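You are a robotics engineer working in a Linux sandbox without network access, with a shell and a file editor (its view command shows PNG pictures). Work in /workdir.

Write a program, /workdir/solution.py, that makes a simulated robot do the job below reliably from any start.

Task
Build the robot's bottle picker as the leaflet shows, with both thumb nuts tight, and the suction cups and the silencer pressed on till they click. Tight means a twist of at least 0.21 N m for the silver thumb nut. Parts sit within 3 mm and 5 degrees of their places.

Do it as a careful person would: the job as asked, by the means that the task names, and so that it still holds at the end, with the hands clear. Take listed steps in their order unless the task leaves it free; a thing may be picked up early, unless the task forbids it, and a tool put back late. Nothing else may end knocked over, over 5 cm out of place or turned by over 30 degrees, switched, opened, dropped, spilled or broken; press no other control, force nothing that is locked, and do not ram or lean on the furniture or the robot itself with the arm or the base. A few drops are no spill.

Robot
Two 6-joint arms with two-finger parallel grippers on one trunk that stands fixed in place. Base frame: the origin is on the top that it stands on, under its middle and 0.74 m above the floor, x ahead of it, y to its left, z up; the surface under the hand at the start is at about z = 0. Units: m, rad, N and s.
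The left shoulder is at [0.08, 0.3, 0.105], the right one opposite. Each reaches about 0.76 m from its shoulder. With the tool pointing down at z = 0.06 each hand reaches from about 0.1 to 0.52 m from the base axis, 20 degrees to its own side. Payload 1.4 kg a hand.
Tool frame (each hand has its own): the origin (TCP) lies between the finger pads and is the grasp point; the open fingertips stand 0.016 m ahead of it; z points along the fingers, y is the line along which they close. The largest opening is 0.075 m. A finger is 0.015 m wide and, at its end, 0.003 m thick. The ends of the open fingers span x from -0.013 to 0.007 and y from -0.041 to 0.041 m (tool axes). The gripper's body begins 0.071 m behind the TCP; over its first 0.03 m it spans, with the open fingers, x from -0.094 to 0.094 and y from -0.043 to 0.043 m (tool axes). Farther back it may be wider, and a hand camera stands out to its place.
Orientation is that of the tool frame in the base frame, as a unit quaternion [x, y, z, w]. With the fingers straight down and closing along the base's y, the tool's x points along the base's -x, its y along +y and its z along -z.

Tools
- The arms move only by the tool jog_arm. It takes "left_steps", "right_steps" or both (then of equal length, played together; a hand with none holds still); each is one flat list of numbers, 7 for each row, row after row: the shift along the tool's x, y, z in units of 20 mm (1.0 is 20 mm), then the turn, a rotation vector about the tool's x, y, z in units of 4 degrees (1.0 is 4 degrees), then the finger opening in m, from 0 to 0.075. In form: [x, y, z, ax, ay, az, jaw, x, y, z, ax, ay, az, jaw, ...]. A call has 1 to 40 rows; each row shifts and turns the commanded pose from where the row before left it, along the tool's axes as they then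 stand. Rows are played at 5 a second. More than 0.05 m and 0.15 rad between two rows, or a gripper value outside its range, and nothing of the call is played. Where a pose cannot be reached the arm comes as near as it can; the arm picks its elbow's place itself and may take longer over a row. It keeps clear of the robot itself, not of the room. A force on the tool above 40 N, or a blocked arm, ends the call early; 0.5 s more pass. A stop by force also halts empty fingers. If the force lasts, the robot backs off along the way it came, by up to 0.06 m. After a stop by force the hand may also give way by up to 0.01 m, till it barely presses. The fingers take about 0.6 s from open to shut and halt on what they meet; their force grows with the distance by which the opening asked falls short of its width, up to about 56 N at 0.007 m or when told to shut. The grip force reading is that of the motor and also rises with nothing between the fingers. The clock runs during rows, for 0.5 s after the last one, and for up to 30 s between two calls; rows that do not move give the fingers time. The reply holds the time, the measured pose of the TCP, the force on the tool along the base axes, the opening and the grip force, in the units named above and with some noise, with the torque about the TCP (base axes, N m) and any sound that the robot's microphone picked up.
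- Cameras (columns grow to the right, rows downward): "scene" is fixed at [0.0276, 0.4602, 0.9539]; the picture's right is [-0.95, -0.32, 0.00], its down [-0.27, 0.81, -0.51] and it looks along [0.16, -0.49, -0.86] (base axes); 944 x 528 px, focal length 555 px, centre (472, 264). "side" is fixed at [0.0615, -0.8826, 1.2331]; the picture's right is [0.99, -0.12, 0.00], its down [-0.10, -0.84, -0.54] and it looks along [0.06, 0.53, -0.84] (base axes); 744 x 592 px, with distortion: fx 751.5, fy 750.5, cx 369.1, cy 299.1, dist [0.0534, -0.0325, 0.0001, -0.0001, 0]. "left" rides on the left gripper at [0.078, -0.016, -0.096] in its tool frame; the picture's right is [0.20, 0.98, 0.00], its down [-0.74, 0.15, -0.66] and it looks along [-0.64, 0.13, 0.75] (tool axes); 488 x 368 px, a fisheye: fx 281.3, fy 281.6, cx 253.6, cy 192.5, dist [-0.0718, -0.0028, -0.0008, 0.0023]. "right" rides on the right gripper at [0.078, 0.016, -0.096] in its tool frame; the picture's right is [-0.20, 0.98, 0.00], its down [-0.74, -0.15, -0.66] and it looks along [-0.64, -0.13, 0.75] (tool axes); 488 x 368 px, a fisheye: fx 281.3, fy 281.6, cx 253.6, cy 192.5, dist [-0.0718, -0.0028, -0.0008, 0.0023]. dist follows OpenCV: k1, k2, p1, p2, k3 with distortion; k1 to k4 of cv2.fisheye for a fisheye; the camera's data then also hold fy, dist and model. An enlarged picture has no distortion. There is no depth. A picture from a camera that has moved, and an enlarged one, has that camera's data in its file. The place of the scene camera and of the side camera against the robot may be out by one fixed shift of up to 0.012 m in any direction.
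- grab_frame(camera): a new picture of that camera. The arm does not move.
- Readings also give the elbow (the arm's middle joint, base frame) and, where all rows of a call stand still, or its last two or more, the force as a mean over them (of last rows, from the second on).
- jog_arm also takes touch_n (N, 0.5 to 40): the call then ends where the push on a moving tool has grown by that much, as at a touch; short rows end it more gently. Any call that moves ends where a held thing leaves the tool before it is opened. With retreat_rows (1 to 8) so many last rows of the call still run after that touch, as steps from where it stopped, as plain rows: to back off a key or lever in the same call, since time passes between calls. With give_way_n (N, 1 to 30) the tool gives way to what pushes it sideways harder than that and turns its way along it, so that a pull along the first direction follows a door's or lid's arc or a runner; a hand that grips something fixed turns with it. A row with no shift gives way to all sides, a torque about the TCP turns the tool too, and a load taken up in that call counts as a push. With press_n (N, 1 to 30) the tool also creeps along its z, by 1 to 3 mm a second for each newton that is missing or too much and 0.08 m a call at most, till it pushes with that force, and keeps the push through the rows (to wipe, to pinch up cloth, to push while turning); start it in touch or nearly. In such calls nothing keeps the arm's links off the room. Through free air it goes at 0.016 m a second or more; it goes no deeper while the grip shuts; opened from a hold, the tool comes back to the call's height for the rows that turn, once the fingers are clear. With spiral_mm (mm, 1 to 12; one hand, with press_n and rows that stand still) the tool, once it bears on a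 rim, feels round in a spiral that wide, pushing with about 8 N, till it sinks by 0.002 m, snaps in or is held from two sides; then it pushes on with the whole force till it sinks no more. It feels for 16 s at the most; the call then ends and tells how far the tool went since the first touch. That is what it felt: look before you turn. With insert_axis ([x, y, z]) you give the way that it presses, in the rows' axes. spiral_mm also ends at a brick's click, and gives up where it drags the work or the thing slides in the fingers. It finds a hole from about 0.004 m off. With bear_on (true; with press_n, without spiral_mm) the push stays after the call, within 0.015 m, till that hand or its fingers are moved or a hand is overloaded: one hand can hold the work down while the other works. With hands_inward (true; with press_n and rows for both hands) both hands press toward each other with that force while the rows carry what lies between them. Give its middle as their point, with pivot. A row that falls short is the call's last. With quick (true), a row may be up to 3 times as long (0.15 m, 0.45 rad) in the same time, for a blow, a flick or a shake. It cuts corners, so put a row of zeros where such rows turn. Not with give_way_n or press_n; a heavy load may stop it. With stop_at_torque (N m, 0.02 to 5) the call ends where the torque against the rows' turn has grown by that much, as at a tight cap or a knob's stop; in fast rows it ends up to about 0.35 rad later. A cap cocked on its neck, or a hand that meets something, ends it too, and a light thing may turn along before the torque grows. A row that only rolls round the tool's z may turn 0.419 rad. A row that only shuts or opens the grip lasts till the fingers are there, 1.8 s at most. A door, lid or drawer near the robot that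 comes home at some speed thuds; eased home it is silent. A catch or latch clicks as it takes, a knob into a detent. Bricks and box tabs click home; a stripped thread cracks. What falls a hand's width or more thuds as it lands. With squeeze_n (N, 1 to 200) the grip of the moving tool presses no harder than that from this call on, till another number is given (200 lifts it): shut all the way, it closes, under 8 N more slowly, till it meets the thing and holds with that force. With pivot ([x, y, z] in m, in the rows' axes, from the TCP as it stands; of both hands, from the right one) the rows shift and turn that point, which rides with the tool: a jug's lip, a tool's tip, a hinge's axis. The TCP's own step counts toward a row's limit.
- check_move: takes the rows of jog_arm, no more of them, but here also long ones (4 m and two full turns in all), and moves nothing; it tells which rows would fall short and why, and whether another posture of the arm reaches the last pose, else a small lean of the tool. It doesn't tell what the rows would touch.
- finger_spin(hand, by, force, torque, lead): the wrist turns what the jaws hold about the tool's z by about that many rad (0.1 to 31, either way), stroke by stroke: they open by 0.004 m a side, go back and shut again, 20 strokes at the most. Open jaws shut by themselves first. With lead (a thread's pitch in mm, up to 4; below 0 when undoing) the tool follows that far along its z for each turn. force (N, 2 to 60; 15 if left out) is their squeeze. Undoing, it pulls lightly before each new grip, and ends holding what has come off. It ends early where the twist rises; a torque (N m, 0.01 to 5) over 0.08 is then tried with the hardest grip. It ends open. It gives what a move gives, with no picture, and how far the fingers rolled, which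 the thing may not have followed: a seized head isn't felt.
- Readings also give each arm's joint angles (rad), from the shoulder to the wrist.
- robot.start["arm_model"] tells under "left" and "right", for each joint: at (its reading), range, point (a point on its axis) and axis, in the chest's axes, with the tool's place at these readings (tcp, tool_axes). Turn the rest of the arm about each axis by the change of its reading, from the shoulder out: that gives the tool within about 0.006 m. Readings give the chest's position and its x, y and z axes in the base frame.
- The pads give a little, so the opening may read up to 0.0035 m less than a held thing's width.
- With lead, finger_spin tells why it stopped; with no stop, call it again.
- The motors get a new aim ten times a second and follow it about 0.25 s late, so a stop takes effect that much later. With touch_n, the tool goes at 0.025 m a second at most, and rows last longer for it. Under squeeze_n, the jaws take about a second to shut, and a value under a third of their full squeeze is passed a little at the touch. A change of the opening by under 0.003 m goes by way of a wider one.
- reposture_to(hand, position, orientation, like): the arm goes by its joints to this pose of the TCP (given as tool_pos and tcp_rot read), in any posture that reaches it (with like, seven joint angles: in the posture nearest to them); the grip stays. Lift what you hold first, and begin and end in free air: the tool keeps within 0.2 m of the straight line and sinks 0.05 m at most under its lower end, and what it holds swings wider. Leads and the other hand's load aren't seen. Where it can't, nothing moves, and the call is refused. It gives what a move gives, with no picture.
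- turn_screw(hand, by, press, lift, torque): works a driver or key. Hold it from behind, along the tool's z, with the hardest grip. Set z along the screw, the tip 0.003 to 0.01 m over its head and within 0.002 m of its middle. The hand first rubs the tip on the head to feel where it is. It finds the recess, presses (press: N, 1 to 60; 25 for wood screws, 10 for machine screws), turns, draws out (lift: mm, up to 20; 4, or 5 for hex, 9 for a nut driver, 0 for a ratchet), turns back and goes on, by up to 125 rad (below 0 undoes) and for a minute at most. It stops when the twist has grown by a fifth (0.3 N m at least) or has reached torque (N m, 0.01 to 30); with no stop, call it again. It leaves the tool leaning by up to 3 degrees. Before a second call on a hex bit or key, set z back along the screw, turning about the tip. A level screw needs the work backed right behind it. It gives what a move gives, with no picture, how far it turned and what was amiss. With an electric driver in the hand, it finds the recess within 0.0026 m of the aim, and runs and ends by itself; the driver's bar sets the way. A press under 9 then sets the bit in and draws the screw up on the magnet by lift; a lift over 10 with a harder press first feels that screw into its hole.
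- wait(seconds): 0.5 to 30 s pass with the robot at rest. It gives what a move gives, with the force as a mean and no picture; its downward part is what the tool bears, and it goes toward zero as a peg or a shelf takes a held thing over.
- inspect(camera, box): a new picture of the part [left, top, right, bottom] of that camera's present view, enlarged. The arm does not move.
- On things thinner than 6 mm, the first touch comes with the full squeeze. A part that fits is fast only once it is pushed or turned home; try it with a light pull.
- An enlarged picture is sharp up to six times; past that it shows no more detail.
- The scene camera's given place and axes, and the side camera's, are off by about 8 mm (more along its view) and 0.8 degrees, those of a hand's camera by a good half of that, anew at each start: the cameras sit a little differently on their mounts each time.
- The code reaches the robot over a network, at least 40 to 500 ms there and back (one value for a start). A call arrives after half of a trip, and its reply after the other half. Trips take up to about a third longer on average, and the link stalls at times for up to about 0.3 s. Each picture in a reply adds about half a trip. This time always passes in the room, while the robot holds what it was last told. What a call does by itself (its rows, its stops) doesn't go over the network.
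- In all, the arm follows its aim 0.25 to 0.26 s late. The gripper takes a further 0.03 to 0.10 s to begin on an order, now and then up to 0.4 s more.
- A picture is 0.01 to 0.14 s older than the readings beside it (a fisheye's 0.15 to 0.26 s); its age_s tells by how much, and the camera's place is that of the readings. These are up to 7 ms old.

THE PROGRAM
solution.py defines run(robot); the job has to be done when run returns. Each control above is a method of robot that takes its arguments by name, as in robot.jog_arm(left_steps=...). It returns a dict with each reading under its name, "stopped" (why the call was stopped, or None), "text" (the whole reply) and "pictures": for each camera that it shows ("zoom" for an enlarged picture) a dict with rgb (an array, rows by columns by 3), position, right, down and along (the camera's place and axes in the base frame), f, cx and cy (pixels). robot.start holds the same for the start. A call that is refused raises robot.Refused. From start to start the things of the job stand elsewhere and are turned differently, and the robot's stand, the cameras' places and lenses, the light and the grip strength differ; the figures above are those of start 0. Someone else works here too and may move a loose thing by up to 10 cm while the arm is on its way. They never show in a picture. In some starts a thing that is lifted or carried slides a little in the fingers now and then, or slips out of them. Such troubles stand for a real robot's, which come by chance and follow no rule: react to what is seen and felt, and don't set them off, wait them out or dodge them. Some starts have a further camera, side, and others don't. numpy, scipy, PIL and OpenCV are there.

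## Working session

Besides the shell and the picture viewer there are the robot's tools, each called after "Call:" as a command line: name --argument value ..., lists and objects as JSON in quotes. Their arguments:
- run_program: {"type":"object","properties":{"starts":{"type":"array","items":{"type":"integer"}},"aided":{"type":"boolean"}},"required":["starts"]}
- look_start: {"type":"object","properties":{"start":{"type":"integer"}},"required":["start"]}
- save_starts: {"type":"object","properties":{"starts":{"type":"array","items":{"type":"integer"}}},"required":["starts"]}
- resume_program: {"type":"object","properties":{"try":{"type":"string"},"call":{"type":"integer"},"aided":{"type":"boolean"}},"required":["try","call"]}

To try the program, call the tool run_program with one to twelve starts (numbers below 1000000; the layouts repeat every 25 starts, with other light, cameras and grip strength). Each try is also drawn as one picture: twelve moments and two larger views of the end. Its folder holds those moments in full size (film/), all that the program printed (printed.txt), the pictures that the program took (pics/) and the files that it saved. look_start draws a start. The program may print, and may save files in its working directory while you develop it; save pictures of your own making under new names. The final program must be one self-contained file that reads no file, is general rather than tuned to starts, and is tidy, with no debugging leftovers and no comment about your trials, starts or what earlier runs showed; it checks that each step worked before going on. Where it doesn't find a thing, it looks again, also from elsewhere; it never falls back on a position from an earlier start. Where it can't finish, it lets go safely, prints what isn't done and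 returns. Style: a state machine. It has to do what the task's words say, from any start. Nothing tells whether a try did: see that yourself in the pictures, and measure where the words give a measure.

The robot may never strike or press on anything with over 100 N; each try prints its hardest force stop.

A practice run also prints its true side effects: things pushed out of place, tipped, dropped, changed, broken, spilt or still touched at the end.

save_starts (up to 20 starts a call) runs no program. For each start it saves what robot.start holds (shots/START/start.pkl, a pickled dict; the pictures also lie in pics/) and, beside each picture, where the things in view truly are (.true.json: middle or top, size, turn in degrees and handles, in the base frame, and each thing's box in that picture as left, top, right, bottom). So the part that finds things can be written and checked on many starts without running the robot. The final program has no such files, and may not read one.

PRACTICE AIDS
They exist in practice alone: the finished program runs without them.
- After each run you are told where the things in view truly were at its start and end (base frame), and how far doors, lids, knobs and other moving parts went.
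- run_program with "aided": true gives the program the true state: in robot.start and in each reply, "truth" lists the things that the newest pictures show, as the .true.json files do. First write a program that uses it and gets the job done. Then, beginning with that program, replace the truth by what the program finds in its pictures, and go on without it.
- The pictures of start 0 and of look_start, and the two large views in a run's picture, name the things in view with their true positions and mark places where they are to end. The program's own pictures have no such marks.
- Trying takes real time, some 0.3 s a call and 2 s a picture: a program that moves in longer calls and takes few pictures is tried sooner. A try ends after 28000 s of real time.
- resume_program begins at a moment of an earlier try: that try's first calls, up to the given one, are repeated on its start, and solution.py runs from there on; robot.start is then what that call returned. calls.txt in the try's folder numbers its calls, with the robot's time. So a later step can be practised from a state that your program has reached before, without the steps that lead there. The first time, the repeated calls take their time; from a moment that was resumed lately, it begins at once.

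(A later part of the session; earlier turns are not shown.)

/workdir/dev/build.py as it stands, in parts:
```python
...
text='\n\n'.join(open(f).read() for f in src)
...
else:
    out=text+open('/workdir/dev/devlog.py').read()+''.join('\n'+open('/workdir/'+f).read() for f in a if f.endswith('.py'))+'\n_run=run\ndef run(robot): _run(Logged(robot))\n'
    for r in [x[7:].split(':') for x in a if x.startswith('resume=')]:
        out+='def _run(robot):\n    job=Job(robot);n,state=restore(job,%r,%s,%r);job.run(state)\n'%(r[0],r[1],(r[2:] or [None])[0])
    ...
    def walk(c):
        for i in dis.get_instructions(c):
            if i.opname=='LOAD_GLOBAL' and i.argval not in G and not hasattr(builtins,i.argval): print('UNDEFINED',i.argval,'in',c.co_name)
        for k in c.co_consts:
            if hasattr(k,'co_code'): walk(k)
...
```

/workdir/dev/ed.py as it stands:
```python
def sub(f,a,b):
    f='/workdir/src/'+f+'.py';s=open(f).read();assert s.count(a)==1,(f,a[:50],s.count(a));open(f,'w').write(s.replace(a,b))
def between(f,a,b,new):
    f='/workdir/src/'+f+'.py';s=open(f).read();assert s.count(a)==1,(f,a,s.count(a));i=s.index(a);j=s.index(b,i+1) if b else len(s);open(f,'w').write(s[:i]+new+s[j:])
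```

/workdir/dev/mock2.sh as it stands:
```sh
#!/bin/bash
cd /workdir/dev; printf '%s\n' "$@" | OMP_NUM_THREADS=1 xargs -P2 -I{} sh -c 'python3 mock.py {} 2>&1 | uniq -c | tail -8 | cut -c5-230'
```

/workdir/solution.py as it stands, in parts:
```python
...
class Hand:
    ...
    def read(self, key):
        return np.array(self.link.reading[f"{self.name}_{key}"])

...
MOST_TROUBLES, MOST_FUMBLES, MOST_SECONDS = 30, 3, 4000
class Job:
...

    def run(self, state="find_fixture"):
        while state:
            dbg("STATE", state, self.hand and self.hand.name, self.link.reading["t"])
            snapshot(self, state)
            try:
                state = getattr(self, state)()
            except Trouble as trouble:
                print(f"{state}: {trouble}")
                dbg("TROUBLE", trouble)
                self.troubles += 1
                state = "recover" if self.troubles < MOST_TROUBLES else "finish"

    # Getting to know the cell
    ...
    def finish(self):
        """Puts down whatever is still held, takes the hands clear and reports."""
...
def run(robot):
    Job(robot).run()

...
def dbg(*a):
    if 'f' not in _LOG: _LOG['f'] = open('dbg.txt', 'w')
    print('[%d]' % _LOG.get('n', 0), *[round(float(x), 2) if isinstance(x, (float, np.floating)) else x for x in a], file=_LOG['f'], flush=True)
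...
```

View /workdir/pics/m1.png

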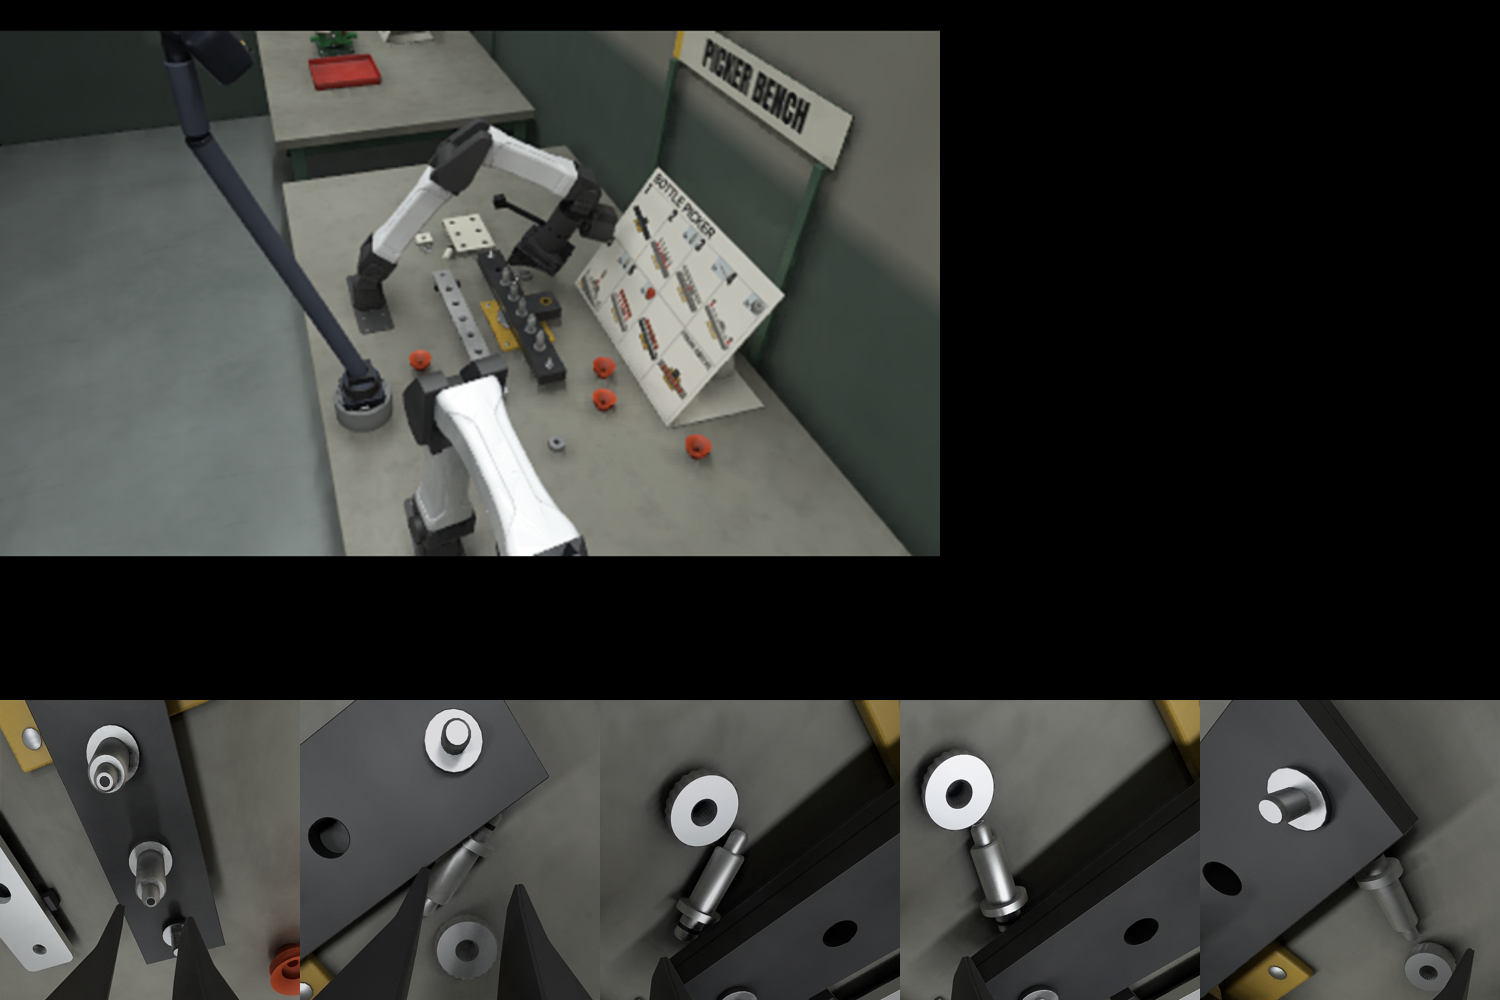

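Call:
resume_program --try "024_start62" --call 382

```text
start 62: the program ran to its end; ended at 954 s after 59 calls; force stops 0; side effects: none; picture: runs/026_start62/film.png
truly, at the start (base frame, m): cup stem middle [0.268, 0.678, 0.027], turned -63.0 degrees; cup stem middle [0.113, 0.549, 0.027], turned -80.0 degrees; cup stem middle [0.402, 0.512, 0.027], turned -171.0 degrees; cup stem middle [0.178, 0.691, 0.027], turned 84.0 degrees; cup stem middle [0.451, 0.472, 0.027], turned 5.0 degrees; cup stem middle [0.436, 0.308, 0.027], turned 98.0 degrees; keeper plate middle [0.23, 0.25, 0.016], turned -90.0 degrees; suction cup middle [0.447, 0.169, 0.014], turned 174.0 degrees; suction cup middle [0.115, -0.151, 0.014], turned 127.0 degrees; suction cup middle [0.414, 0.05, 0.014], turned 169.0 degrees; suction cup middle [0.228, -0.155, 0.014], turned -138.0 degrees; suction cup middle [0.489, 0.036, 0.014], turned -161.0 degrees; suction cup middle [0.386, -0.165, 0.014], turned 118.0 degrees; silver thumb nut middle [0.175, 0.277, 0.008], turned 98.0 degrees; silver thumb nut middle [0.247, -0.029, 0.008], turned 99.0 degrees; exhaust silencer middle [0.185, 0.525, 0.026], turned -160.0 degrees
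truly, at the end (base frame, m): cup stem middle [0.335, 0.125, 0.059], turned 169.0 degrees; cup stem middle [0.335, 0.326, 0.059], turned -155.0 degrees; cup stem middle [0.335, 0.175, 0.059], turned 159.0 degrees; cup stem middle [0.335, 0.375, 0.059], turned -36.0 degrees; cup stem middle [0.335, 0.225, 0.059], turned 64.0 degrees; cup stem middle [0.335, 0.275, 0.059], turned -101.0 degrees; keeper plate middle [0.23, 0.25, 0.016], turned -90.0 degrees; suction cup middle [0.448, 0.168, 0.014], turned 170.0 degrees; suction cup middle [0.115, -0.151, 0.014], turned 127.0 degrees; suction cup middle [0.414, 0.05, 0.014], turned 169.0 degrees; suction cup middle [0.228, -0.155, 0.014], turned -138.0 degrees; suction cup middle [0.489, 0.036, 0.014], turned -161.0 degrees; suction cup middle [0.386, -0.165, 0.014], turned 118.0 degrees; silver thumb nut middle [0.175, 0.277, 0.008], turned 98.0 degrees; silver thumb nut middle [0.247, -0.029, 0.008], turned 100.0 degrees; exhaust silencer middle [0.185, 0.525, 0.026], turned -160.0 degrees
The bottle picker is built.
```

Call:
resume_program --try "024_start71" --call 366

```text
start 71: the program ran to its end; ended at 852 s after 47 calls; force stops 0; side effects: none; picture: runs/027_start71/film.png
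truly, at the start (base frame, m): cup stem middle [0.138, 0.019, 0.027], turned -150.0 degrees; cup stem middle [0.292, -0.139, 0.027], turned 64.0 degrees; cup stem middle [0.509, 0.006, 0.027], turned 39.0 degrees; cup stem middle [0.096, 0.08, 0.027], turned 100.0 degrees; cup stem middle [0.259, 0.068, 0.027], turned 172.0 degrees; cup stem middle [0.448, -0.172, 0.027], turned -51.0 degrees; keeper plate middle [0.23, -0.25, 0.016], turned -90.0 degrees; suction cup middle [0.16, -0.42, 0.014], turned 63.0 degrees; suction cup middle [0.417, -0.401, 0.014], turned -68.0 degrees; suction cup middle [0.449, -0.616, 0.014], turned 134.0 degrees; suction cup middle [0.31, -0.49, 0.014], turned -58.0 degrees; suction cup middle [0.331, -0.568, 0.014], turned -87.0 degrees; suction cup middle [0.101, -0.537, 0.014], turned -66.0 degrees; silver thumb nut middle [0.324, 0.215, 0.008], turned -59.0 degrees; silver thumb nut middle [0.228, -0.515, 0.008], turned -16.0 degrees; exhaust silencer middle [0.432, -0.121, 0.026], turned 93.0 degrees
truly, at the end (base frame, m): cup stem middle [0.335, -0.325, 0.059], turned 140.0 degrees; cup stem middle [0.335, -0.125, 0.059], turned -136.0 degrees; cup stem middle [0.335, -0.375, 0.059], turned 0.0 degrees; cup stem middle [0.335, -0.225, 0.059], turned 11.0 degrees; cup stem middle [0.335, -0.175, 0.059], turned 57.0 degrees; cup stem middle [0.335, -0.275, 0.059], turned 133.0 degrees; keeper plate middle [0.23, -0.25, 0.016], turned -90.0 degrees; suction cup middle [0.16, -0.42, 0.014], turned 63.0 degrees; suction cup middle [0.416, -0.403, 0.014], turned -66.0 degrees; suction cup middle [0.449, -0.616, 0.014], turned 134.0 degrees; suction cup middle [0.31, -0.49, 0.014], turned -58.0 degrees; suction cup middle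 [0.331, -0.568, 0.014], turned -87.0 degrees; suction cup middle [0.101, -0.537, 0.014], turned -66.0 degrees; silver thumb nut middle [0.324, 0.215, 0.008], turned -59.0 degrees; silver thumb nut middle [0.228, -0.515, 0.008], turned -16.0 degrees; exhaust silencer middle [0.458, -0.051, 0.009], turned -83.0 degrees
The bottle picker is built.
```

Call:
resume_program --try "024_start66" --call 514

```text
start 66: the program ran to its end; ended at 1429 s after 57 calls; force stops 0; side effects: none; picture: runs/028_start66/film.png
truly, at the start (base frame, m): cup stem middle [0.25, 0.565, 0.027], turned -70.0 degrees; cup stem middle [0.427, 0.193, 0.027], turned 97.0 degrees; cup stem middle [0.471, 0.461, 0.027], turned -80.0 degrees; cup stem middle [0.435, 0.294, 0.027], turned -32.0 degrees; cup stem middle [0.176, 0.565, 0.027], turned 115.0 degrees; cup stem middle [0.271, 0.341, 0.01], turned -148.0 degrees; keeper plate middle [0.23, 0.15, 0.016], turned -90.0 degrees; suction cup middle [0.382, -0.227, 0.014], turned -70.0 degrees; suction cup middle [0.454, -0.125, 0.014], turned -44.0 degrees; suction cup middle [0.219, -0.085, 0.014], turned -20.0 degrees; suction cup middle [0.421, -0.032, 0.014], turned -107.0 degrees; suction cup middle [0.081, -0.091, 0.014], turned 169.0 degrees; suction cup middle [0.248, -0.254, 0.014], turned 54.0 degrees; silver thumb nut middle [0.318, 0.62, 0.008], turned 100.0 degrees; silver thumb nut middle [0.302, -0.166, 0.008], turned -52.0 degrees; exhaust silencer middle [0.37, 0.355, 0.026], turned 25.0 degrees
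truly, at the end (base frame, m): cup stem middle [0.335, 0.075, 0.059], turned -76.0 degrees; cup stem middle [0.335, 0.225, 0.059], turned 45.0 degrees; cup stem middle [0.335, 0.175, 0.059], turned 176.0 degrees; cup stem middle [0.335, 0.125, 0.059], turned -152.0 degrees; cup stem middle [0.335, 0.025, 0.059], turned 12.0 degrees; cup stem middle [0.335, 0.276, 0.059], turned 79.0 degrees; keeper plate middle [0.23, 0.15, 0.016], turned -90.0 degrees; suction cup middle [0.382, -0.227, 0.014], turned -70.0 degrees; suction cup middle [0.454, -0.125, 0.014], turned -44.0 degrees; suction cup middle [0.219, -0.085, 0.014], turned -20.0 degrees; suction cup middle [0.421, -0.032, 0.014], turned -107.0 degrees; suction cup middle [0.081, -0.091, 0.014], turned 169.0 degrees; suction cup middle [0.248, -0.254, 0.014], turned 54.0 degrees; silver thumb nut middle [0.318, 0.62, 0.008], turned 100.0 degrees; silver thumb nut middle [0.302, -0.166, 0.008], turned -52.0 degrees; exhaust silencer middle [0.37, 0.355, 0.026], turned 25.0 degrees
The bottle picker is built.
```

Call:
resume_program --try "024_start70" --call 673

```text
start 70: the program ran to its end; ended at 1666 s after 95 calls; force stops 0; side effects: none; picture: runs/029_start70/film.png
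truly, at the start (base frame, m): cup stem middle [0.517, 0.598, 0.027], turned 35.0 degrees; cup stem middle [0.338, 0.71, 0.027], turned 145.0 degrees; cup stem middle [0.239, 0.669, 0.027], turned 145.0 degrees; cup stem middle [0.384, 0.466, 0.027], turned 74.0 degrees; cup stem middle [0.469, 0.457, 0.027], turned 21.0 degrees; cup stem middle [0.147, 0.302, 0.027], turned 16.0 degrees; keeper plate middle [0.23, 0.25, 0.016], turned -90.0 degrees; suction cup middle [0.117, 0.001, 0.014], turned -7.0 degrees; suction cup middle [0.338, 0.001, 0.014], turned 157.0 degrees; suction cup middle [0.507, -0.229, 0.014], turned -4.0 degrees; suction cup middle [0.221, -0.061, 0.014], turned 2.0 degrees; suction cup middle [0.285, -0.232, 0.014], turned 104.0 degrees; silver thumb nut middle [0.12, 0.443, 0.008], turned -32.0 degrees; silver thumb nut middle [0.451, 0.113, 0.008], turned 86.0 degrees; exhaust silencer middle [0.451, 0.376, 0.026], turned 172.0 degrees; leaflet middle [0.604, 0.232, 0.133], turned -91.0 degrees
truly, at the end (base frame, m): cup stem middle [0.335, 0.175, 0.059], turned -25.0 degrees; cup stem middle [0.335, 0.225, 0.059], turned 70.0 degrees; cup stem middle [0.335, 0.124, 0.059], turned -170.0 degrees; cup stem middle [0.335, 0.275, 0.059], turned -1.0 degrees; cup stem middle [0.335, 0.325, 0.059], turned -83.0 degrees; cup stem middle [0.335, 0.375, 0.059], turned 38.0 degrees; keeper plate middle [0.335, 0.251, 0.053], turned -90.0 degrees; suction cup middle [0.335, 0.225, 0.091], turned -22.0 degrees; suction cup middle [0.335, 0.175, 0.091], turned 77.0 degrees; suction cup middle [0.335, 0.275, 0.091], turned 52.0 degrees; suction cup middle [0.335, 0.124, 0.091], turned 27.0 degrees; suction cup middle [0.335, 0.375, 0.091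], turned 136.0 degrees; suction cup middle [0.335, 0.325, 0.091], turned -32.0 degrees; silver thumb nut middle [0.335, 0.425, 0.065], turned -109.0 degrees; silver thumb nut middle [0.335, 0.075, 0.065], turned -113.0 degrees; exhaust silencer middle [0.395, 0.25, 0.06], turned 82.0 degrees
The bottle picker is built.
```

```bash
cd /workdir && cp -r src /tmp/src_029 && python3 dev/build.py lib && time dev/mock2.sh 0 3 7 10
```

```text
  1 0 calls 152 t 412 cpu 22 {} ['tem15', 'cer15']
  1 3 calls 159 t 425 cpu 27 {'hand_over': 1} ['tem39', 'cer35', 'cup15', 'cup15']
  1 7 calls 149 t 388 cpu 18 {} ['tem25', 'cup15', 'cup25']
  1 10 calls 160 t 436 cpu 21 {'hand_over': 1} ['tem15', 'cer35', 'cup35']
real	0m49.513s
user	1m31.109s
sys	0m0.226s
```

```bash
cd /workdir && cat src/a_base.py src/c_vision.py
```

```text
"""Builds the bottle picker: stems, keeper plate, thumb nuts, silencer, suction cups.

Lengths are in metres unless a table is scaled by MM. Poses are 4x4 matrices in the cell frame: its
origin lies on the table under the middle of the manifold bar, x points to the leaflet, z up.
"""
import contextlib
import itertools
import re
from collections import namedtuple

import cv2
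import numpy as np
from scipy.optimize import least_squares
from scipy.spatial import ConvexHull
from scipy.spatial.transform import Rotation

MM = 1e-3
DEG = np.pi / 180
UP = np.array([0.0, 0.0, 1.0])


# ------------------------------------------------------------------------------------------ geometry

def rot_x(a):
    c, s = np.cos(a), np.sin(a)
    return np.array([[1, 0, 0], [0, c, -s], [0, s, c]])


def rot_y(a):
    c, s = np.cos(a), np.sin(a)
    return np.array([[c, 0, s], [0, 1, 0], [-s, 0, c]])


def rot_z(a):
    c, s = np.cos(a), np.sin(a)
    return np.array([[c, -s, 0], [s, c, 0], [0, 0, 1]])


def rot_exp(vector):
    return cv2.Rodrigues(np.asarray(vector, float))[0]


def rot_log(matrix):
    return Rotation.from_matrix(matrix[:3, :3]).as_rotvec()


def norm(v):
    return np.linalg.norm(v, axis=-1)


def unit(v):
    return v / (norm(v)[..., None] + 1e-12)


def angle_between(a, b):
    return np.arctan2(norm(np.cross(a, b)), np.dot(a, b))


def swing(a, b):
    """The smallest rotation that takes direction a to direction b."""
    axis = np.cross(a, b)
    if norm(axis) < 1e-9:
        axis = np.cross(a, [0.6, 0.8, 0.0])
    return rot_exp(unit(axis) * angle_between(a, b))


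def pose(rotation=np.eye(3), position=(0, 0, 0)):
    T = np.eye(4)
    T[:3, :3], T[:3, 3] = rotation, position
    return T


def shift(x=0.0, y=0.0, z=0.0):
    return pose(position=(x, y, z))


def twist(x):
    """Pose from a rotation vector followed by a shift."""
    return pose(rot_exp(x[:3]), x[3:6])


def untwist(T):
    return np.r_[rot_log(T), T[:3, 3]]


def inverse(T):
    return pose(T[:3, :3].T, -T[:3, :3].T @ T[:3, 3])


def apply(T, points):
    return np.asarray(points) @ T[:3, :3].T + T[:3, 3]


def turned(T, rotation, about=None):
    """T rotated in the outer frame about a point, by default its own origin."""
    about = T[:3, 3] if about is None else about
    return pose(rotation, about - rotation @ about) @ T


def levelled(T):
    """T set upright on the table."""
    return pose(swing(T[:3, 2], UP) @ T[:3, :3], T[:3, 3] * (1, 1, 0))


def blend(A, B, t):
    turn = rot_log(A[:3, :3].T @ B[:3, :3])
    return pose(A[:3, :3] @ rot_exp(turn * t), A[:3, 3] + t * (B[:3, 3] - A[:3, 3]))


def level_grid(xs, ys, spacing, z=0.0):
    return np.stack(np.meshgrid(np.arange(*xs, spacing), np.arange(*ys, spacing), z), -1).reshape(-1, 3)


class Solid:
    """A convex body, used for lines of sight and for clearances."""

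    def __init__(self, corners, planes=None):
        self.corners = np.asarray(corners, float)
        if planes is None:
            planes = np.unique(ConvexHull(self.corners).equations.round(7), axis=0)
        self.planes = planes
        self.centre, self.low, self.high = self.corners.mean(0), self.corners.min(0), self.corners.max(0)
        self.radius = norm(self.corners - self.centre).max()

    def at(self, T):
        normals = self.planes[:, :3] @ T[:3, :3].T
        return Solid(apply(T, self.corners), np.c_[normals, self.planes[:, 3] - normals @ T[:3, 3]])

    def distance(self, points):
        return (points @ self.planes[:, :3].T + self.planes[:, 3]).max(-1)

    def top(self, spacing, inset=0.0):
        """A grid of points on the top of its bounding box."""
        return level_grid(*zip(self.low[:2] + inset, self.high[:2] - inset), spacing, self.high[2])

    def hides(self, points, eye):
        outside = points @ self.planes[:, :3].T + self.planes[:, 3]
        rate = (eye - points) @ self.planes[:, :3].T + 1e-12
        crossing = -outside / rate
        enter = np.where(rate < 0, crossing, 0).max(-1)
        leave = np.where(rate > 0, crossing, 1).min(-1)
        return leave > np.maximum(enter, 0) + 1e-4


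def box(xs, ys, zs):
    return Solid(np.array(list(itertools.product(xs, ys, zs))) * MM)


def rims(a, b, radius):
    """Points round both ends of a cylinder."""
    a, b = np.asarray(a, float), np.asarray(b, float)
    turns = np.arange(12) * np.pi / 6
    ring = radius * np.c_[np.cos(turns), np.sin(turns), 0 * turns] @ swing(UP, b - a).T
    return np.vstack([a + ring, b + ring])


def rod(a, b, radius):
    return Solid(rims(a, b, radius))


def lattice(xs, ys, zs, spacing):
    """Points on the faces of a box given in mm."""
    axes = [np.linspace(a, b, int((b - a) / spacing) + 2) for a, b in (xs, ys, zs)]
    points = np.array(list(itertools.product(*axes)))
    return points[((points == points.min(0)) | (points == points.max(0))).any(1)] * MM


def hidden(points, eye, solids):
    """Which points the solids hide from the eye."""
    out = np.zeros(len(points), bool)
    if len(points):
        rays = unit(points - eye)
        for solid in solids:
            to = solid.centre - eye
            near = to @ to - np.maximum(rays @ to, 0) ** 2 < solid.radius ** 2
            if near.any():
                out[near] |= solid.hides(points[near], eye)
    return out


def clearance(points, solids):
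    """The distance, up to 0.03, from points to the nearest solid."""
    gap, bounds = 0.03, np.maximum([solid.low for solid in solids] - points.max(0),
                                   points.min(0) - [solid.high for solid in solids]).max(1)
    for k in np.argsort(bounds):
        if bounds[k] < max(gap, 0):
            gap = min(gap, solids[k].distance(points).min())
    return gap
# -------------------------------------------------------------------------------------------- vision

Fit = namedtuple("Fit", "x information count support")
Find = namedtuple("Find", "evidence match shape T")
SIGHT_RANGE = 0.42
SPOT_HEIGHT = 0.014
UPRIGHT = np.cos(14 * DEG)


def sample(image, pixels):
    pixels = np.asarray(pixels, np.float32)
    values = cv2.remap(image, pixels.reshape(len(pixels), -1, 2), None, cv2.INTER_LINEAR,
                       borderMode=cv2.BORDER_REPLICATE)
    return values.reshape(pixels.shape[:-1] + image.shape[2:])


def pixel_grid(reach, step):
    line = np.arange(-int(reach / step), int(reach / step) + 1) * step
    return np.stack(np.meshgrid(line, line), -1).reshape(-1, 2).astype(np.float32)


class View:
    """A picture with its lens. `given` is the reported camera pose (base frame), `T` the estimated one."""

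    def __init__(self, picture):
        self.rgb = picture["rgb"][..., :3]
        self.image = self.rgb.astype(np.float32)
        self.size = np.array(self.rgb.shape[1::-1])
        u, _, vt = np.linalg.svd(np.array([picture["right"], picture["down"], picture["along"]], float).T)
        self.given = self.T = pose(u @ vt, picture["position"])
        self.focal = np.array([picture["f"], picture.get("fy", picture["f"])], float)
        self.centre = np.array([picture["cx"], picture["cy"]]) - 0.5
        self.fisheye = picture.get("model") == "fisheye"
        k = np.zeros(5) if picture.get("dist") is None else np.array(picture["dist"], float)
        self.warp = np.r_[k[3::-1], 1] if self.fisheye else np.r_[k[[4, 1, 0]], 1]
        self.fields = {}

    @property
    def eye(self):
        return self.T[:3, 3]

    def lens(self, points):
        """Pixels of points in the camera frame."""
        off = np.hypot(points[..., 0], points[..., 1]) + 1e-12
        r = np.arctan2(off, points[..., 2])
        if not self.fisheye:
            r = np.tan(np.minimum(r, 1.5))
        scale = r * np.polyval(self.warp, np.minimum(r * r, 1.5)) / off
        return points[..., :2] * scale[..., None] * self.focal + self.centre

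    def pixels(self, points):
        return self.lens(apply(inverse(self.T), points))

    def rays(self, pixels):
        m = (np.asarray(pixels, float) - self.centre) / self.focal
        r = bent = norm(m)
        for _ in range(6):
            r = bent / np.polyval(self.warp, np.minimum(r * r, 1.5))
        a = (r if self.fisheye else np.arctan(r))[..., None]
        return np.concatenate([unit(m) * np.sin(a), np.cos(a)], -1) @ self.T[:3, :3].T

    def on_plane(self, pixels, z):
        rays = self.rays(pixels)
        return self.eye + rays * (z - self.eye[2]) / np.minimum(rays[..., 2:], -1e-3)

    def inside(self, pixels, border=3):
        ok = ((pixels > border) & (pixels < self.size - 1 - border)).all(-1)
        return ok & (norm(pixels - self.centre) < 0.94 * self.focal[0]) if self.fisheye else ok

    def scale(self, point):
        """Pixels per metre at a point."""
        across = unit(np.cross(point - self.eye, self.T[:3, 1])) * MM
        return norm(self.pixels(point + across) - self.pixels(point)) / MM

    def trace(self, C, edges):
        """Pixels and left-hand normals of edges whose frame has the pose C in the camera."""
        pixels = self.lens(apply(C, edges[:, :3]))
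        along = unit(self.lens(apply(C, edges[:, :3] + 1e-5 * edges[:, 3:6])) - pixels)
        return pixels, along[:, ::-1] * (1, -1)

    def field(self, blur):
        """Edge direction as a doubled angle; its length nears 1 where an edge stands out of the grain."""
        if blur not in self.fields:
            smooth = cv2.GaussianBlur(np.sqrt(self.image + 8), (0, 0), blur)
            gx, gy = cv2.Scharr(smooth, -1, 1, 0), cv2.Scharr(smooth, -1, 0, 1)
            xx, yy, xy = (gx * gx).sum(-1), (gy * gy).sum(-1), (gx * gy).sum(-1)
            floor = max(12 * np.percentile((xx + yy)[::3, ::3], 35), 3 / blur ** 2)
            self.fields[blur] = np.dstack([xx - yy, 2 * xy]) / (xx + yy + np.float32(floor))[..., None]
        return self.fields[blur]

    def slide(self, C, edges, offsets, blur):
        """How well the edges match the picture at each pixel offset, from -1 to 1; all directions count alike."""
        pixels, normals = self.trace(C, edges)
        ok = self.inside(pixels)
        if ok.sum() < 8:
            return np.zeros(len(offsets))
        rarity = ((normals[ok] @ normals[ok].T) ** 16).sum(1) ** -0.8
        nx, ny = (normals[ok].T * np.sqrt(rarity / rarity.mean())).astype(np.float32)
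        found = sample(self.field(blur), pixels[ok, None].astype(np.float32) + offsets)
        return ((nx * nx - ny * ny) @ found[..., 0] + 2 * nx * ny @ found[..., 1]) / (ok.sum() + 5)

    def find_edges(self, pixels, normals, colours, reach):
        """Offsets along the normals to the picture's edges, and which of them were found."""
        steps = np.arange(-reach - 1.5, reach + 1.6, 0.5)
        line = pixels[:, None] + steps[:, None] * normals[:, None]
        along = normals[:, None, ::-1] * (1, -1)
        profile = sum(sample(self.image, line + k * along) for k in (-1, 0, 1)) / 3
        change, steps = profile[:, 4:] - profile[:, :-4], steps[2:-2]
        strength = np.where(colours.any(1)[:, None], (change * colours[:, None]).sum(-1), norm(change) / 1.7)
        before, peak, after = strength[:, :-2], strength[:, 1:-1], strength[:, 2:]
        merit = np.sqrt(np.maximum(peak, 0)) * np.exp(-0.5 * (steps[1:-1] / reach) ** 2)
        merit *= (peak >= before) & (peak >= after) & (peak > 3.5)
        rows, best = np.arange(len(pixels)), merit.argmax(1)
        a, b, c = before[rows, best], peak[rows, best], after[rows, best]
        return steps[best + 1] + 0.25 * (a - c) / np.minimum(a - 2 * b + c, -1e-6), merit[rows, best] > 0

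    def fit(self, edges_at, pose_at, sigma, reaches, start=None):
        """Fits parameters with zero-mean priors so that a model's edges lie on the picture's.

        pose_at(x) is the model's pose in the camera and edges_at(x) its visible edges.
        """
        sigma = np.asarray(sigma, float)
        x = np.zeros(len(sigma)) if start is None else np.array(start, float)
        result = Fit(x, np.zeros((len(x), len(x))), 0, 0.0)
        for reach in reaches:
            edges = edges_at(x)
            pixels, normals = self.trace(pose_at(x), edges)
            ok = self.inside(pixels)
            if ok.sum() < 8:
                break
            edges, pixels, normals = edges[ok], pixels[ok], normals[ok]
            offsets, found = self.find_edges(pixels, normals, edges[:, 6:], reach)
            slopes = np.array([((self.lens(apply(pose_at(x + 1e-5 * e), edges[:, :3])) - pixels) * normals).sum(1)
                               for e in np.eye(len(x))]).T / 1e-5
            step = np.zeros(len(x))
            for width in np.geomspace(reach / 2, max(reach / 6, 0.4), 5):
                weight = found / (1 + ((offsets - slopes @ step) / width) ** 2) / max(width, 0.6) ** 2
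                information = slopes.T @ (slopes * weight[:, None])
                step = np.linalg.solve(information + np.diag(sigma ** -2),
                                       slopes.T @ (weight * offsets) - x / sigma ** 2)
            x = x + step
            agree = found & (abs(offsets - slopes @ step) < 0.8)
            result = Fit(x, information, int(agree.sum()), float(agree.mean()))
        return result


def seen_edges(shape, T, eye, solids):
    """A part's edges, in its own frame, that neither it nor the solids hide."""
    edges = shape.edges(apply(inverse(T), eye))
    return edges[~hidden(apply(T, edges[:, :3]), eye, solids)]


def peaks(scores, places, apart, count):
    """Indices of the best scores whose places lie apart from each other."""
    scores, found = np.array(scores, float), []
    while len(found) < count and np.isfinite(scores).any():
        found.append(int(scores.argmax()))
        scores[norm(places - places[found[-1]]) < apart] = -np.inf
    return found


def locate_camera(view, landmarks, turn, move):
    """Corrects view.T, uncertain by about `turn` and `move`, on landmarks(eye). Returns the fit."""
    guess, starts, reaches = view.T, [np.zeros(6)], (3, 2, 2)
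    edges = landmarks(view.eye)
    edges = edges[view.inside(view.pixels(edges[:, :3]))]
    if len(edges) < 20:
        return Fit(starts[0], np.zeros((6, 6)), 0, 0.0)
    distance = np.median(norm(edges[:, :3] - view.eye))
    doubt = 2.5 * view.focal[0] * np.hypot(turn, move / distance)
    if doubt > 3:
        offsets = pixel_grid(min(doubt, 80), 2)
        rolls = np.arange(-round(turn / 0.015), round(turn / 0.015) + 1) * 0.03
        zooms = np.arange(-round(move / distance / 0.03), round(move / distance / 0.03) + 1) * 0.04 * distance
        trials = [twist([0, 0, roll, 0, 0, zoom]) for roll in rolls for zoom in zooms]
        scores = np.array([view.slide(inverse(guess @ trial), edges[::1 + len(edges) // 250], offsets, 2.0)
                           for trial in trials])
        starts = [untwist(trials[scores[:, k].argmax()] @ twist([*(offsets[k] / view.focal)[::-1] * (1, -1), 0, 0, 0, 0]))
                  for k in peaks(scores.max(0), offsets, 14, min(len(rolls), 8))]
        reaches = (10, 8, 6, 4, 3, 2, 2)[0 if len(rolls) > 1 else 2:]
    fit = max((view.fit(lambda x: landmarks(apply(guess, x[3:])), lambda x: inverse(guess @ twist(x)),
                        [turn] * 3 + [move] * 3, reaches, start) for start in starts),
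              key=lambda fit: fit.count * fit.support)
    view.T = guess @ twist(fit.x)
    return fit


def scan(view, edges_from, places, yaws):
    """The likeliest poses, among level ones, of a large thing that shows edges_from(eye)."""
    trials = []
    for yaw in yaws:
        scores = []
        for strip in np.array_split(places, 9):
            T = pose(rot_z(yaw), strip.mean(0))
            edges = edges_from(apply(inverse(T), view.eye))
            edges = place_edges(T, edges[::1 + len(edges) // 200])
            nx, ny = view.trace(inverse(view.T), edges)[1].T
            pixels = view.pixels(edges[:, None, :3] + strip - T[:3, 3])
            found = sample(view.field(1.8), pixels) * view.inside(pixels)[..., None]
            scores.extend(((nx * nx - ny * ny) @ found[..., 0] + 2 * nx * ny @ found[..., 1]) / len(edges))
        trials += [(scores[k], yaw, k) for k in peaks(scores, places, 0.02, 4)]
    return [pose(rot_z(yaw), places[k]) for _, yaw, k in sorted(trials)[-6:]]


def find_cell(view, landmarks):
    """Looks for the fixture all over the table in a fixed camera's picture. Sets view.T; returns the fit."""
    view.T, results = view.given, []
    for cell in scan(view, landmarks, level_grid((0.15, 0.55), (-0.45, 0.45), 0.005), np.arange(-20, 21, 4) * DEG):
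        guess = inverse(cell) @ view.given
        fit = view.fit(lambda x: landmarks(guess[:3, 3]), lambda x: inverse(guess @ twist(x)),
                       [0.015] * 3 + [0.02] * 3, (5, 4, 3, 2, 2))
        results.append((fit, guess @ twist(fit.x)))
    fit, view.T = max(results, key=lambda result: result[0].count)
    return fit


def find_large(view, shape, near, reach):
    """Looks for the leaflet or the keeper plate round a pose. Returns its pose and the fit."""
    x, y, z = near[:3, 3]
    places = level_grid((x - reach, x + reach), (y - reach, y + reach), 0.005, z)
    return max((locate_part(view, shape, T, (0.003, 0.01, 0.03, 0.02, 0.02, 0.002), [], 0.01)
                for T in scan(view, shape.edges, places, rot_log(near)[2] + np.arange(-24, 25, 3) * DEG)),
               key=lambda result: result[1].count)


def locate_part(view, shape, guess, sigma, solids, search=0.0, axes=np.eye(3)):
    """Fits a part's pose. sigma is its uncertainty as a twist about its middle, along the given axes.

    With a search it is first slid over the picture by up to that many metres. Returns the pose and the fit.
    """
    middle = pose(axes, apply(guess, UP * shape.height / 2))
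    camera, scale, body = inverse(view.T), view.scale(middle[:3, 3]), inverse(middle) @ guess

    def pose_at(x):
        return middle @ twist(x) @ body

    def edges_at(x):
        return seen_edges(shape, pose_at(x), view.eye, solids)

    start = np.zeros(6)
    if search:
        loose = np.array(sigma[3:])
        for reach, step, blur in ((search * scale, max(2, search * scale / 30), 2.0), (5, 1, 1.2)):
            offsets = pixel_grid(reach, step)
            offset = offsets[view.slide(camera @ pose_at(start), edges_at(start), offsets, blur).argmax()]
            goal = view.pixels(apply(middle, start[3:])) + offset
            for _ in range(3):
                here = view.pixels(apply(middle, start[3:]))
                slopes = (view.pixels(apply(middle, start[3:] + MM * np.eye(3))) - here).T / MM
                start[3:] += loose * (np.linalg.pinv(slopes * loose) @ (goal - here))
    fit = view.fit(edges_at, lambda x: camera @ pose_at(x), sigma,
                   [max(2, k * scale * MM) for k in (1.2, 0.8, 0.5, 0.3, 0.3)], start)
    return pose_at(fit.x), fit


def match(view, shape, T, solids, visible=0.3):
    """How well a part at a pose explains the picture: near 1 if it is there, near 0 on the bare table.

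    At least the share `visible` of its edges has to be in sight.
    """
    edges = seen_edges(shape, T, view.eye, solids)
    if len(edges) < visible * len(seen_edges(shape, T, view.eye, [])):
        return 0.0
    red, green, _ = sample(view.image, view.pixels(apply(T, 0.8 * edges[:, :3] + 0.1 * UP * shape.height))).T
    if (np.mean(red > 1.6 * green) > 0.35) != (shape is CUP):
        return 0.0
    blur = round(float(np.clip(view.scale(T[:3, 3]) * 0.35 * MM, 0.7, 1.6)), 1)
    return float(view.slide(inverse(view.T) @ T, edges, pixel_grid(0, 1), blur)[0])


def bare_top(view, deck, solids, inset):
    """The mask of the pixels that show a deck's top, less a rim of `inset` pixels."""
    columns, rows = (np.arange(1.5, size, 4) for size in view.size)
    pixels = np.stack(np.meshgrid(columns, rows), -1).reshape(-1, 2)
    ground = view.on_plane(pixels, deck.high[2] + MM)
    bare = view.inside(pixels) & (deck.distance(ground - 3 * MM * UP) < 0)
    bare[bare] = ~hidden(ground[bare], view.eye, solids)
    bare = cv2.resize(bare.reshape(len(rows), -1).astype(np.uint8), view.rgb.shape[1::-1])
    return cv2.erode(bare, np.ones((2 * inset + 1,) * 2, np.uint8))


def spot(view, solids, decks, marks, thorough):
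    """Points over the decks where something stands out that is no solid and no landmark, the plainest first.

    A thorough look also takes in what is faint, and what lies across the border of two decks.
    """
    strong, spots = (norm(view.field(1.0)) > 0.85).astype(np.uint8), []
    for pixel in view.pixels(marks[:, :3]):
        cv2.circle(strong, pixel.round().astype(int).tolist(), 3, 0, -1)
    masks = [bare_top(view, deck, solids, 3 if thorough else 5) for deck in decks]
    for deck, mask in zip(decks, masks):
        places = deck.top(0.008) + SPOT_HEIGHT * UP
        places = places[view.inside(view.pixels(places), 8) & (norm(places - view.eye) < SIGHT_RANGE)]
        if not len(places) or not mask.any():
            continue
        edge = strong * np.maximum(mask, np.float32(0.8 * thorough) * np.max(masks, 0))
        sums = cv2.integral(np.dstack([edge, view.field(1.0) * edge[..., None]])).astype(np.float32)
        centres, half = view.pixels(places) + 0.5, 0.018 * view.focal[0] / norm(places - view.eye)[:, None]
        around = sum(a * b * sample(sums, centres + half * (a, b)) for a in (-1, 1) for b in (-1, 1))
        around /= (2 * half) ** 1.5
        curved = around[:, 0] - norm(around[:, 1:])
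        spots += [(curved[k], np.average(places, 0, around[:, 0] ** 2 * (norm(places - places[k]) < 0.03)))
                  for k in peaks(curved, places, 0.04, 20) if curved[k] > (0.5 if thorough else 0.8)]
    keep("spots", spots=spots)
    return [point for _, point in sorted(spots, key=lambda spot: -spot[0])]


def identify(view, point, solids, floor, reach, fallen=()):
    """Which small part most likely stands or lies near a point, on or about a floor, and how.

    Shapes that have fallen may also lean on something, at any tilt.
    """
    pixel, camera, scale = view.pixels(point), inverse(view.T), view.scale(point)
    blur = max(1, round(scale * 0.7 * MM))
    offsets, best = pixel_grid(reach * scale, 1.2 * blur), Find(0.0, 0.0, None, None)

    def guesses(shape, tilts, count):
        trials, foot = [], shift(z=-shape.height / 2)
        for tilt in tilts:
            yaws = np.arange(0, 360 if 0 < tilt < 3 else 1, 6 if shape.height > 0.04 else 15) * DEG
            for rotation in (rot_z(yaw) @ rot_y(tilt) for yaw in yaws):
                height = floor + shape.resting(rotation)
                T = pose(rotation, view.on_plane(pixel, height)) @ foot
                scores = view.slide(camera @ T, seen_edges(shape, T, view.eye, [])[::2], offsets, blur)
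                trials += [(scores[k], pose(rotation, view.on_plane(pixel + offsets[k], height)) @ foot)
                           for k in peaks(scores, offsets, 4 * blur, 1 if len(yaws) > 1 else 3)]
        return [T for _, T in sorted(trials, key=lambda trial: -trial[0])[:count]]

    def better(shape, guess, handicap, least=0.0):
        T = refine(view, shape, guess, solids)
        score, middle = match(view, shape, T, solids, 0.55), apply(T, UP * shape.height / 2)
        evidence = (score - handicap - 0.25) * len(seen_edges(shape, T, view.eye, solids)) ** 0.5
        possible = middle[2] > shape.resting(T) - 5 * MM and all(solid.distance(middle) > 0 for solid in solids)
        propped = not least or score > least and abs(clearance(apply(T, shape.points), solids)) < 5 * MM
        return Find(evidence, score, shape, T) if possible and propped and evidence > best.evidence else best

    standing = [(shape, [0]) for shape in SMALL_PARTS] + [(NUT, [np.pi])]
    for shape, tilts in standing:
        for T in guesses(shape, tilts, 3):
            best = better(shape, T, 0.0)
    for shape in SMALL_PARTS if best.match < 0.65 else []:
        for T in guesses(shape, shape.tilts, 5):
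            best = better(shape, T, 0.05)
    doubtful = not best.shape or best.match < max(best.shape.least_match, 0.65)
    for shape in fallen if doubtful and clearance(point[None], solids) < 0.03 else []:
        for T in guesses(shape, np.arange(20, 161, 20) * DEG, 12):
            best = better(shape, T, 0.07, 0.66 if shape.height > 0.04 else 0.74)
    if best.shape and (floor > 4 * MM or clearance(apply(best.T, best.shape.points), solids) < 4 * MM):
        T, ray = best.T, view.eye - apply(best.T, UP * best.shape.height / 2)
        for rise in (-0.013, -0.006, 0.006, 0.012, 0.018):
            best = better(best.shape, shift(*ray * rise / ray[2]) @ T, 0.04 if T[2, 2] > UPRIGHT else 0.09)
    dbg("identify", point / MM, best.shape and (best.shape.name, round(best.match, 2), apply(best.T, UP * best.shape.height / 2) / MM, int(angle_between(best.T[:3, 2], UP) / DEG)))
    keep("part", T=view.T, P=best.T, shape=best.shape and best.shape.name, score=best.match, kind="identify", point=point, floor=floor, reach=reach)
    return best


def refine(view, shape, T, solids):
    """The pose of a part at rest, from a close guess."""
    if T[2, 2] > UPRIGHT:
        return locate_part(view, shape, T, (0.02, 0.02, 1e-4, 0.02, 0.02, 0.002), solids)[0]
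    middle, trials = apply(T, UP * shape.height / 2), []
    offsets = pixel_grid(0.003 * view.scale(middle), 1)
    for P in (turned(T, rot_z(yaw * DEG), middle) for yaw in range(-6, 7, 2)):
        scores = view.slide(inverse(view.T) @ P, seen_edges(shape, P, view.eye, solids), offsets, 1.2)
        moved = view.on_plane(view.pixels(middle) + offsets[scores.argmax()], middle[2]) - middle
        trials.append((scores.max(), shift(*moved) @ P))
    T = max(trials, key=lambda trial: trial[0])[1]
    for _ in range(2):
        T = locate_part(view, shape, T, (0.12, 0.12, 0.12, 0.02, 0.02, 0.003), solids)[0]
    return T
```

```bash
cd /workdir && python3 - <<'E'
exec(open('/workdir/dev/ed.py').read())
sub('g_job','''    def run(self, state="find_fixture"):
        while state:
''','''    def run(self):
        state = "find_fixture"
        while state != "finish":
''')
sub('g_job','''            except Trouble as trouble:
                print(f"{state}: {trouble}")
                dbg("TROUBLE", trouble)
                self.troubles += 1
                state = "recover" if self.troubles < MOST_TROUBLES else "finish"
''','''            except Exception as trouble:  # a reckoning that fails must not leave a part in the air either
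                print(f"{state}: {trouble}")
                dbg("TROUBLE", trouble, "" if isinstance(trouble, Trouble) else __import__("traceback").format_exc())
                self.troubles += 1
                state = "recover" if self.troubles < MOST_TROUBLES else "finish"
        self.finish()
''')
s=open('dev/build.py').read()
s=s.replace("else:\n    out=text+","else:\n    out=text.replace('def run(self):\\n        state = \"find_fixture\"\\n','def run(self, state=\"find_fixture\"):\\n')+")
open('dev/build.py','w').write(s)
E
python3 dev/build.py final && wc solution.py && awk 'length>120{print FILENAME": "FNR": "length}' solution.py; python3 -m pyflakes solution.py 2>&1 | head; python3 - <<'E'
import ast,re,collections
s=open('/workdir/solution.py').read()
t=ast.parse(s)
names=set()
for n in ast.walk(t):
    if isinstance(n,(ast.FunctionDef,ast.ClassDef)): names.add(n.name)
    if isinstance(n,ast.Name) and isinstance(n.ctx,ast.Store) and n.id.isupper(): names.add(n.id)
    if isinstance(n,ast.Attribute) and isinstance(n.ctx,ast.Store): names.add(n.attr)
loads=collections.Counter()
for n in ast.walk(t):
    if isinstance(n,ast.Name) and isinstance(n.ctx,ast.Load): loads[n.id]+=1
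    if isinstance(n,ast.Attribute) and isinstance(n.ctx,ast.Load): loads[n.attr]+=1
    if isinstance(n,ast.Constant) and isinstance(n.value,str): loads[n.value]+=1
print([n for n in names if not loads[n]])
for f in ast.walk(t):
    if isinstance(f,ast.FunctionDef):
        st={n.id for n in ast.walk(f) if isinstance(n,ast.Name) and isinstance(n.ctx,ast.Store)}|{a.arg for a in f.args.args}
        ld={n.id for n in ast.walk(f) if isinstance(n,ast.Name) and isinstance(n.ctx,ast.Load)}
        if st-ld-{'_','self'}: print(f.name,st-ld-{'_','self'})
E
grep -n "open(\|dbg\|keep(\|snapshot\|truth" solution.py
```

```text
  2186  13489 106335 solution.py
solution.py: 363: 121
solution.py: 596: 122
solution.py: 1404: 122
solution.py: 1449: 123
solution.py: 1694: 123
solution.py: 1706: 123
solution.py: 1764: 121
solution.py: 1814: 123
python3.13: No module named pyflakes
['__init__']
finger_points {'front'}
edges {'eye'}
877:        """How far the tightest joint is from its limit at a pose, both as read and in truth."""
1200:    def reopen(self, site):
2099:            world.reopen(site)
```

```bash
cd /workdir && for n in 363 596 1404 1449 1694 1706 1764 1814; do sed -n "${n}p" solution.py; done
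```

```text
    + [rod(UP * 7 * MM, UP * 18 * MM, 41 * MM), box((-22, 2), (230, 410), (0, 4)), box((-127, -103), (292, 368), (0, 4))]
        starts = [untwist(trials[scores[:, k].argmax()] @ twist([*(offsets[k] / view.focal)[::-1] * (1, -1), 0, 0, 0, 0]))
        if T is not None and not hand.misgiving(T) and clearance(hand.skin(T, gripper_points(WIDE_OPEN)), solids) > 0.025:
        askew += [rot_exp(a * DEG * sideways) @ rot_y(b * DEG) for a in (-20, -10, 10, 20) for b in (-12, 0, 12) if wobbly]
    for y, z, yaw, lean in itertools.product((-0.07, 0, 0.07), (0.17, 0.24), ALL_ROUND[::2], np.arange(-45, 91, 15) * DEG):
        skins = [hand.skin(T @ shift(z=-back), fingers) for hand, T in ((giver, A), (taker, B)) for back in (0, STAND_OFF)]
    """Lowers the held part. Where it lands on the rim, it is lifted and tried a little aside. Tells whether it is in."""
        return self.hand.move(*[shift(z=-sink * t - press * np.sin(np.pi * t)) @ turned(start, rot_z(angle * t), self.axis)
```

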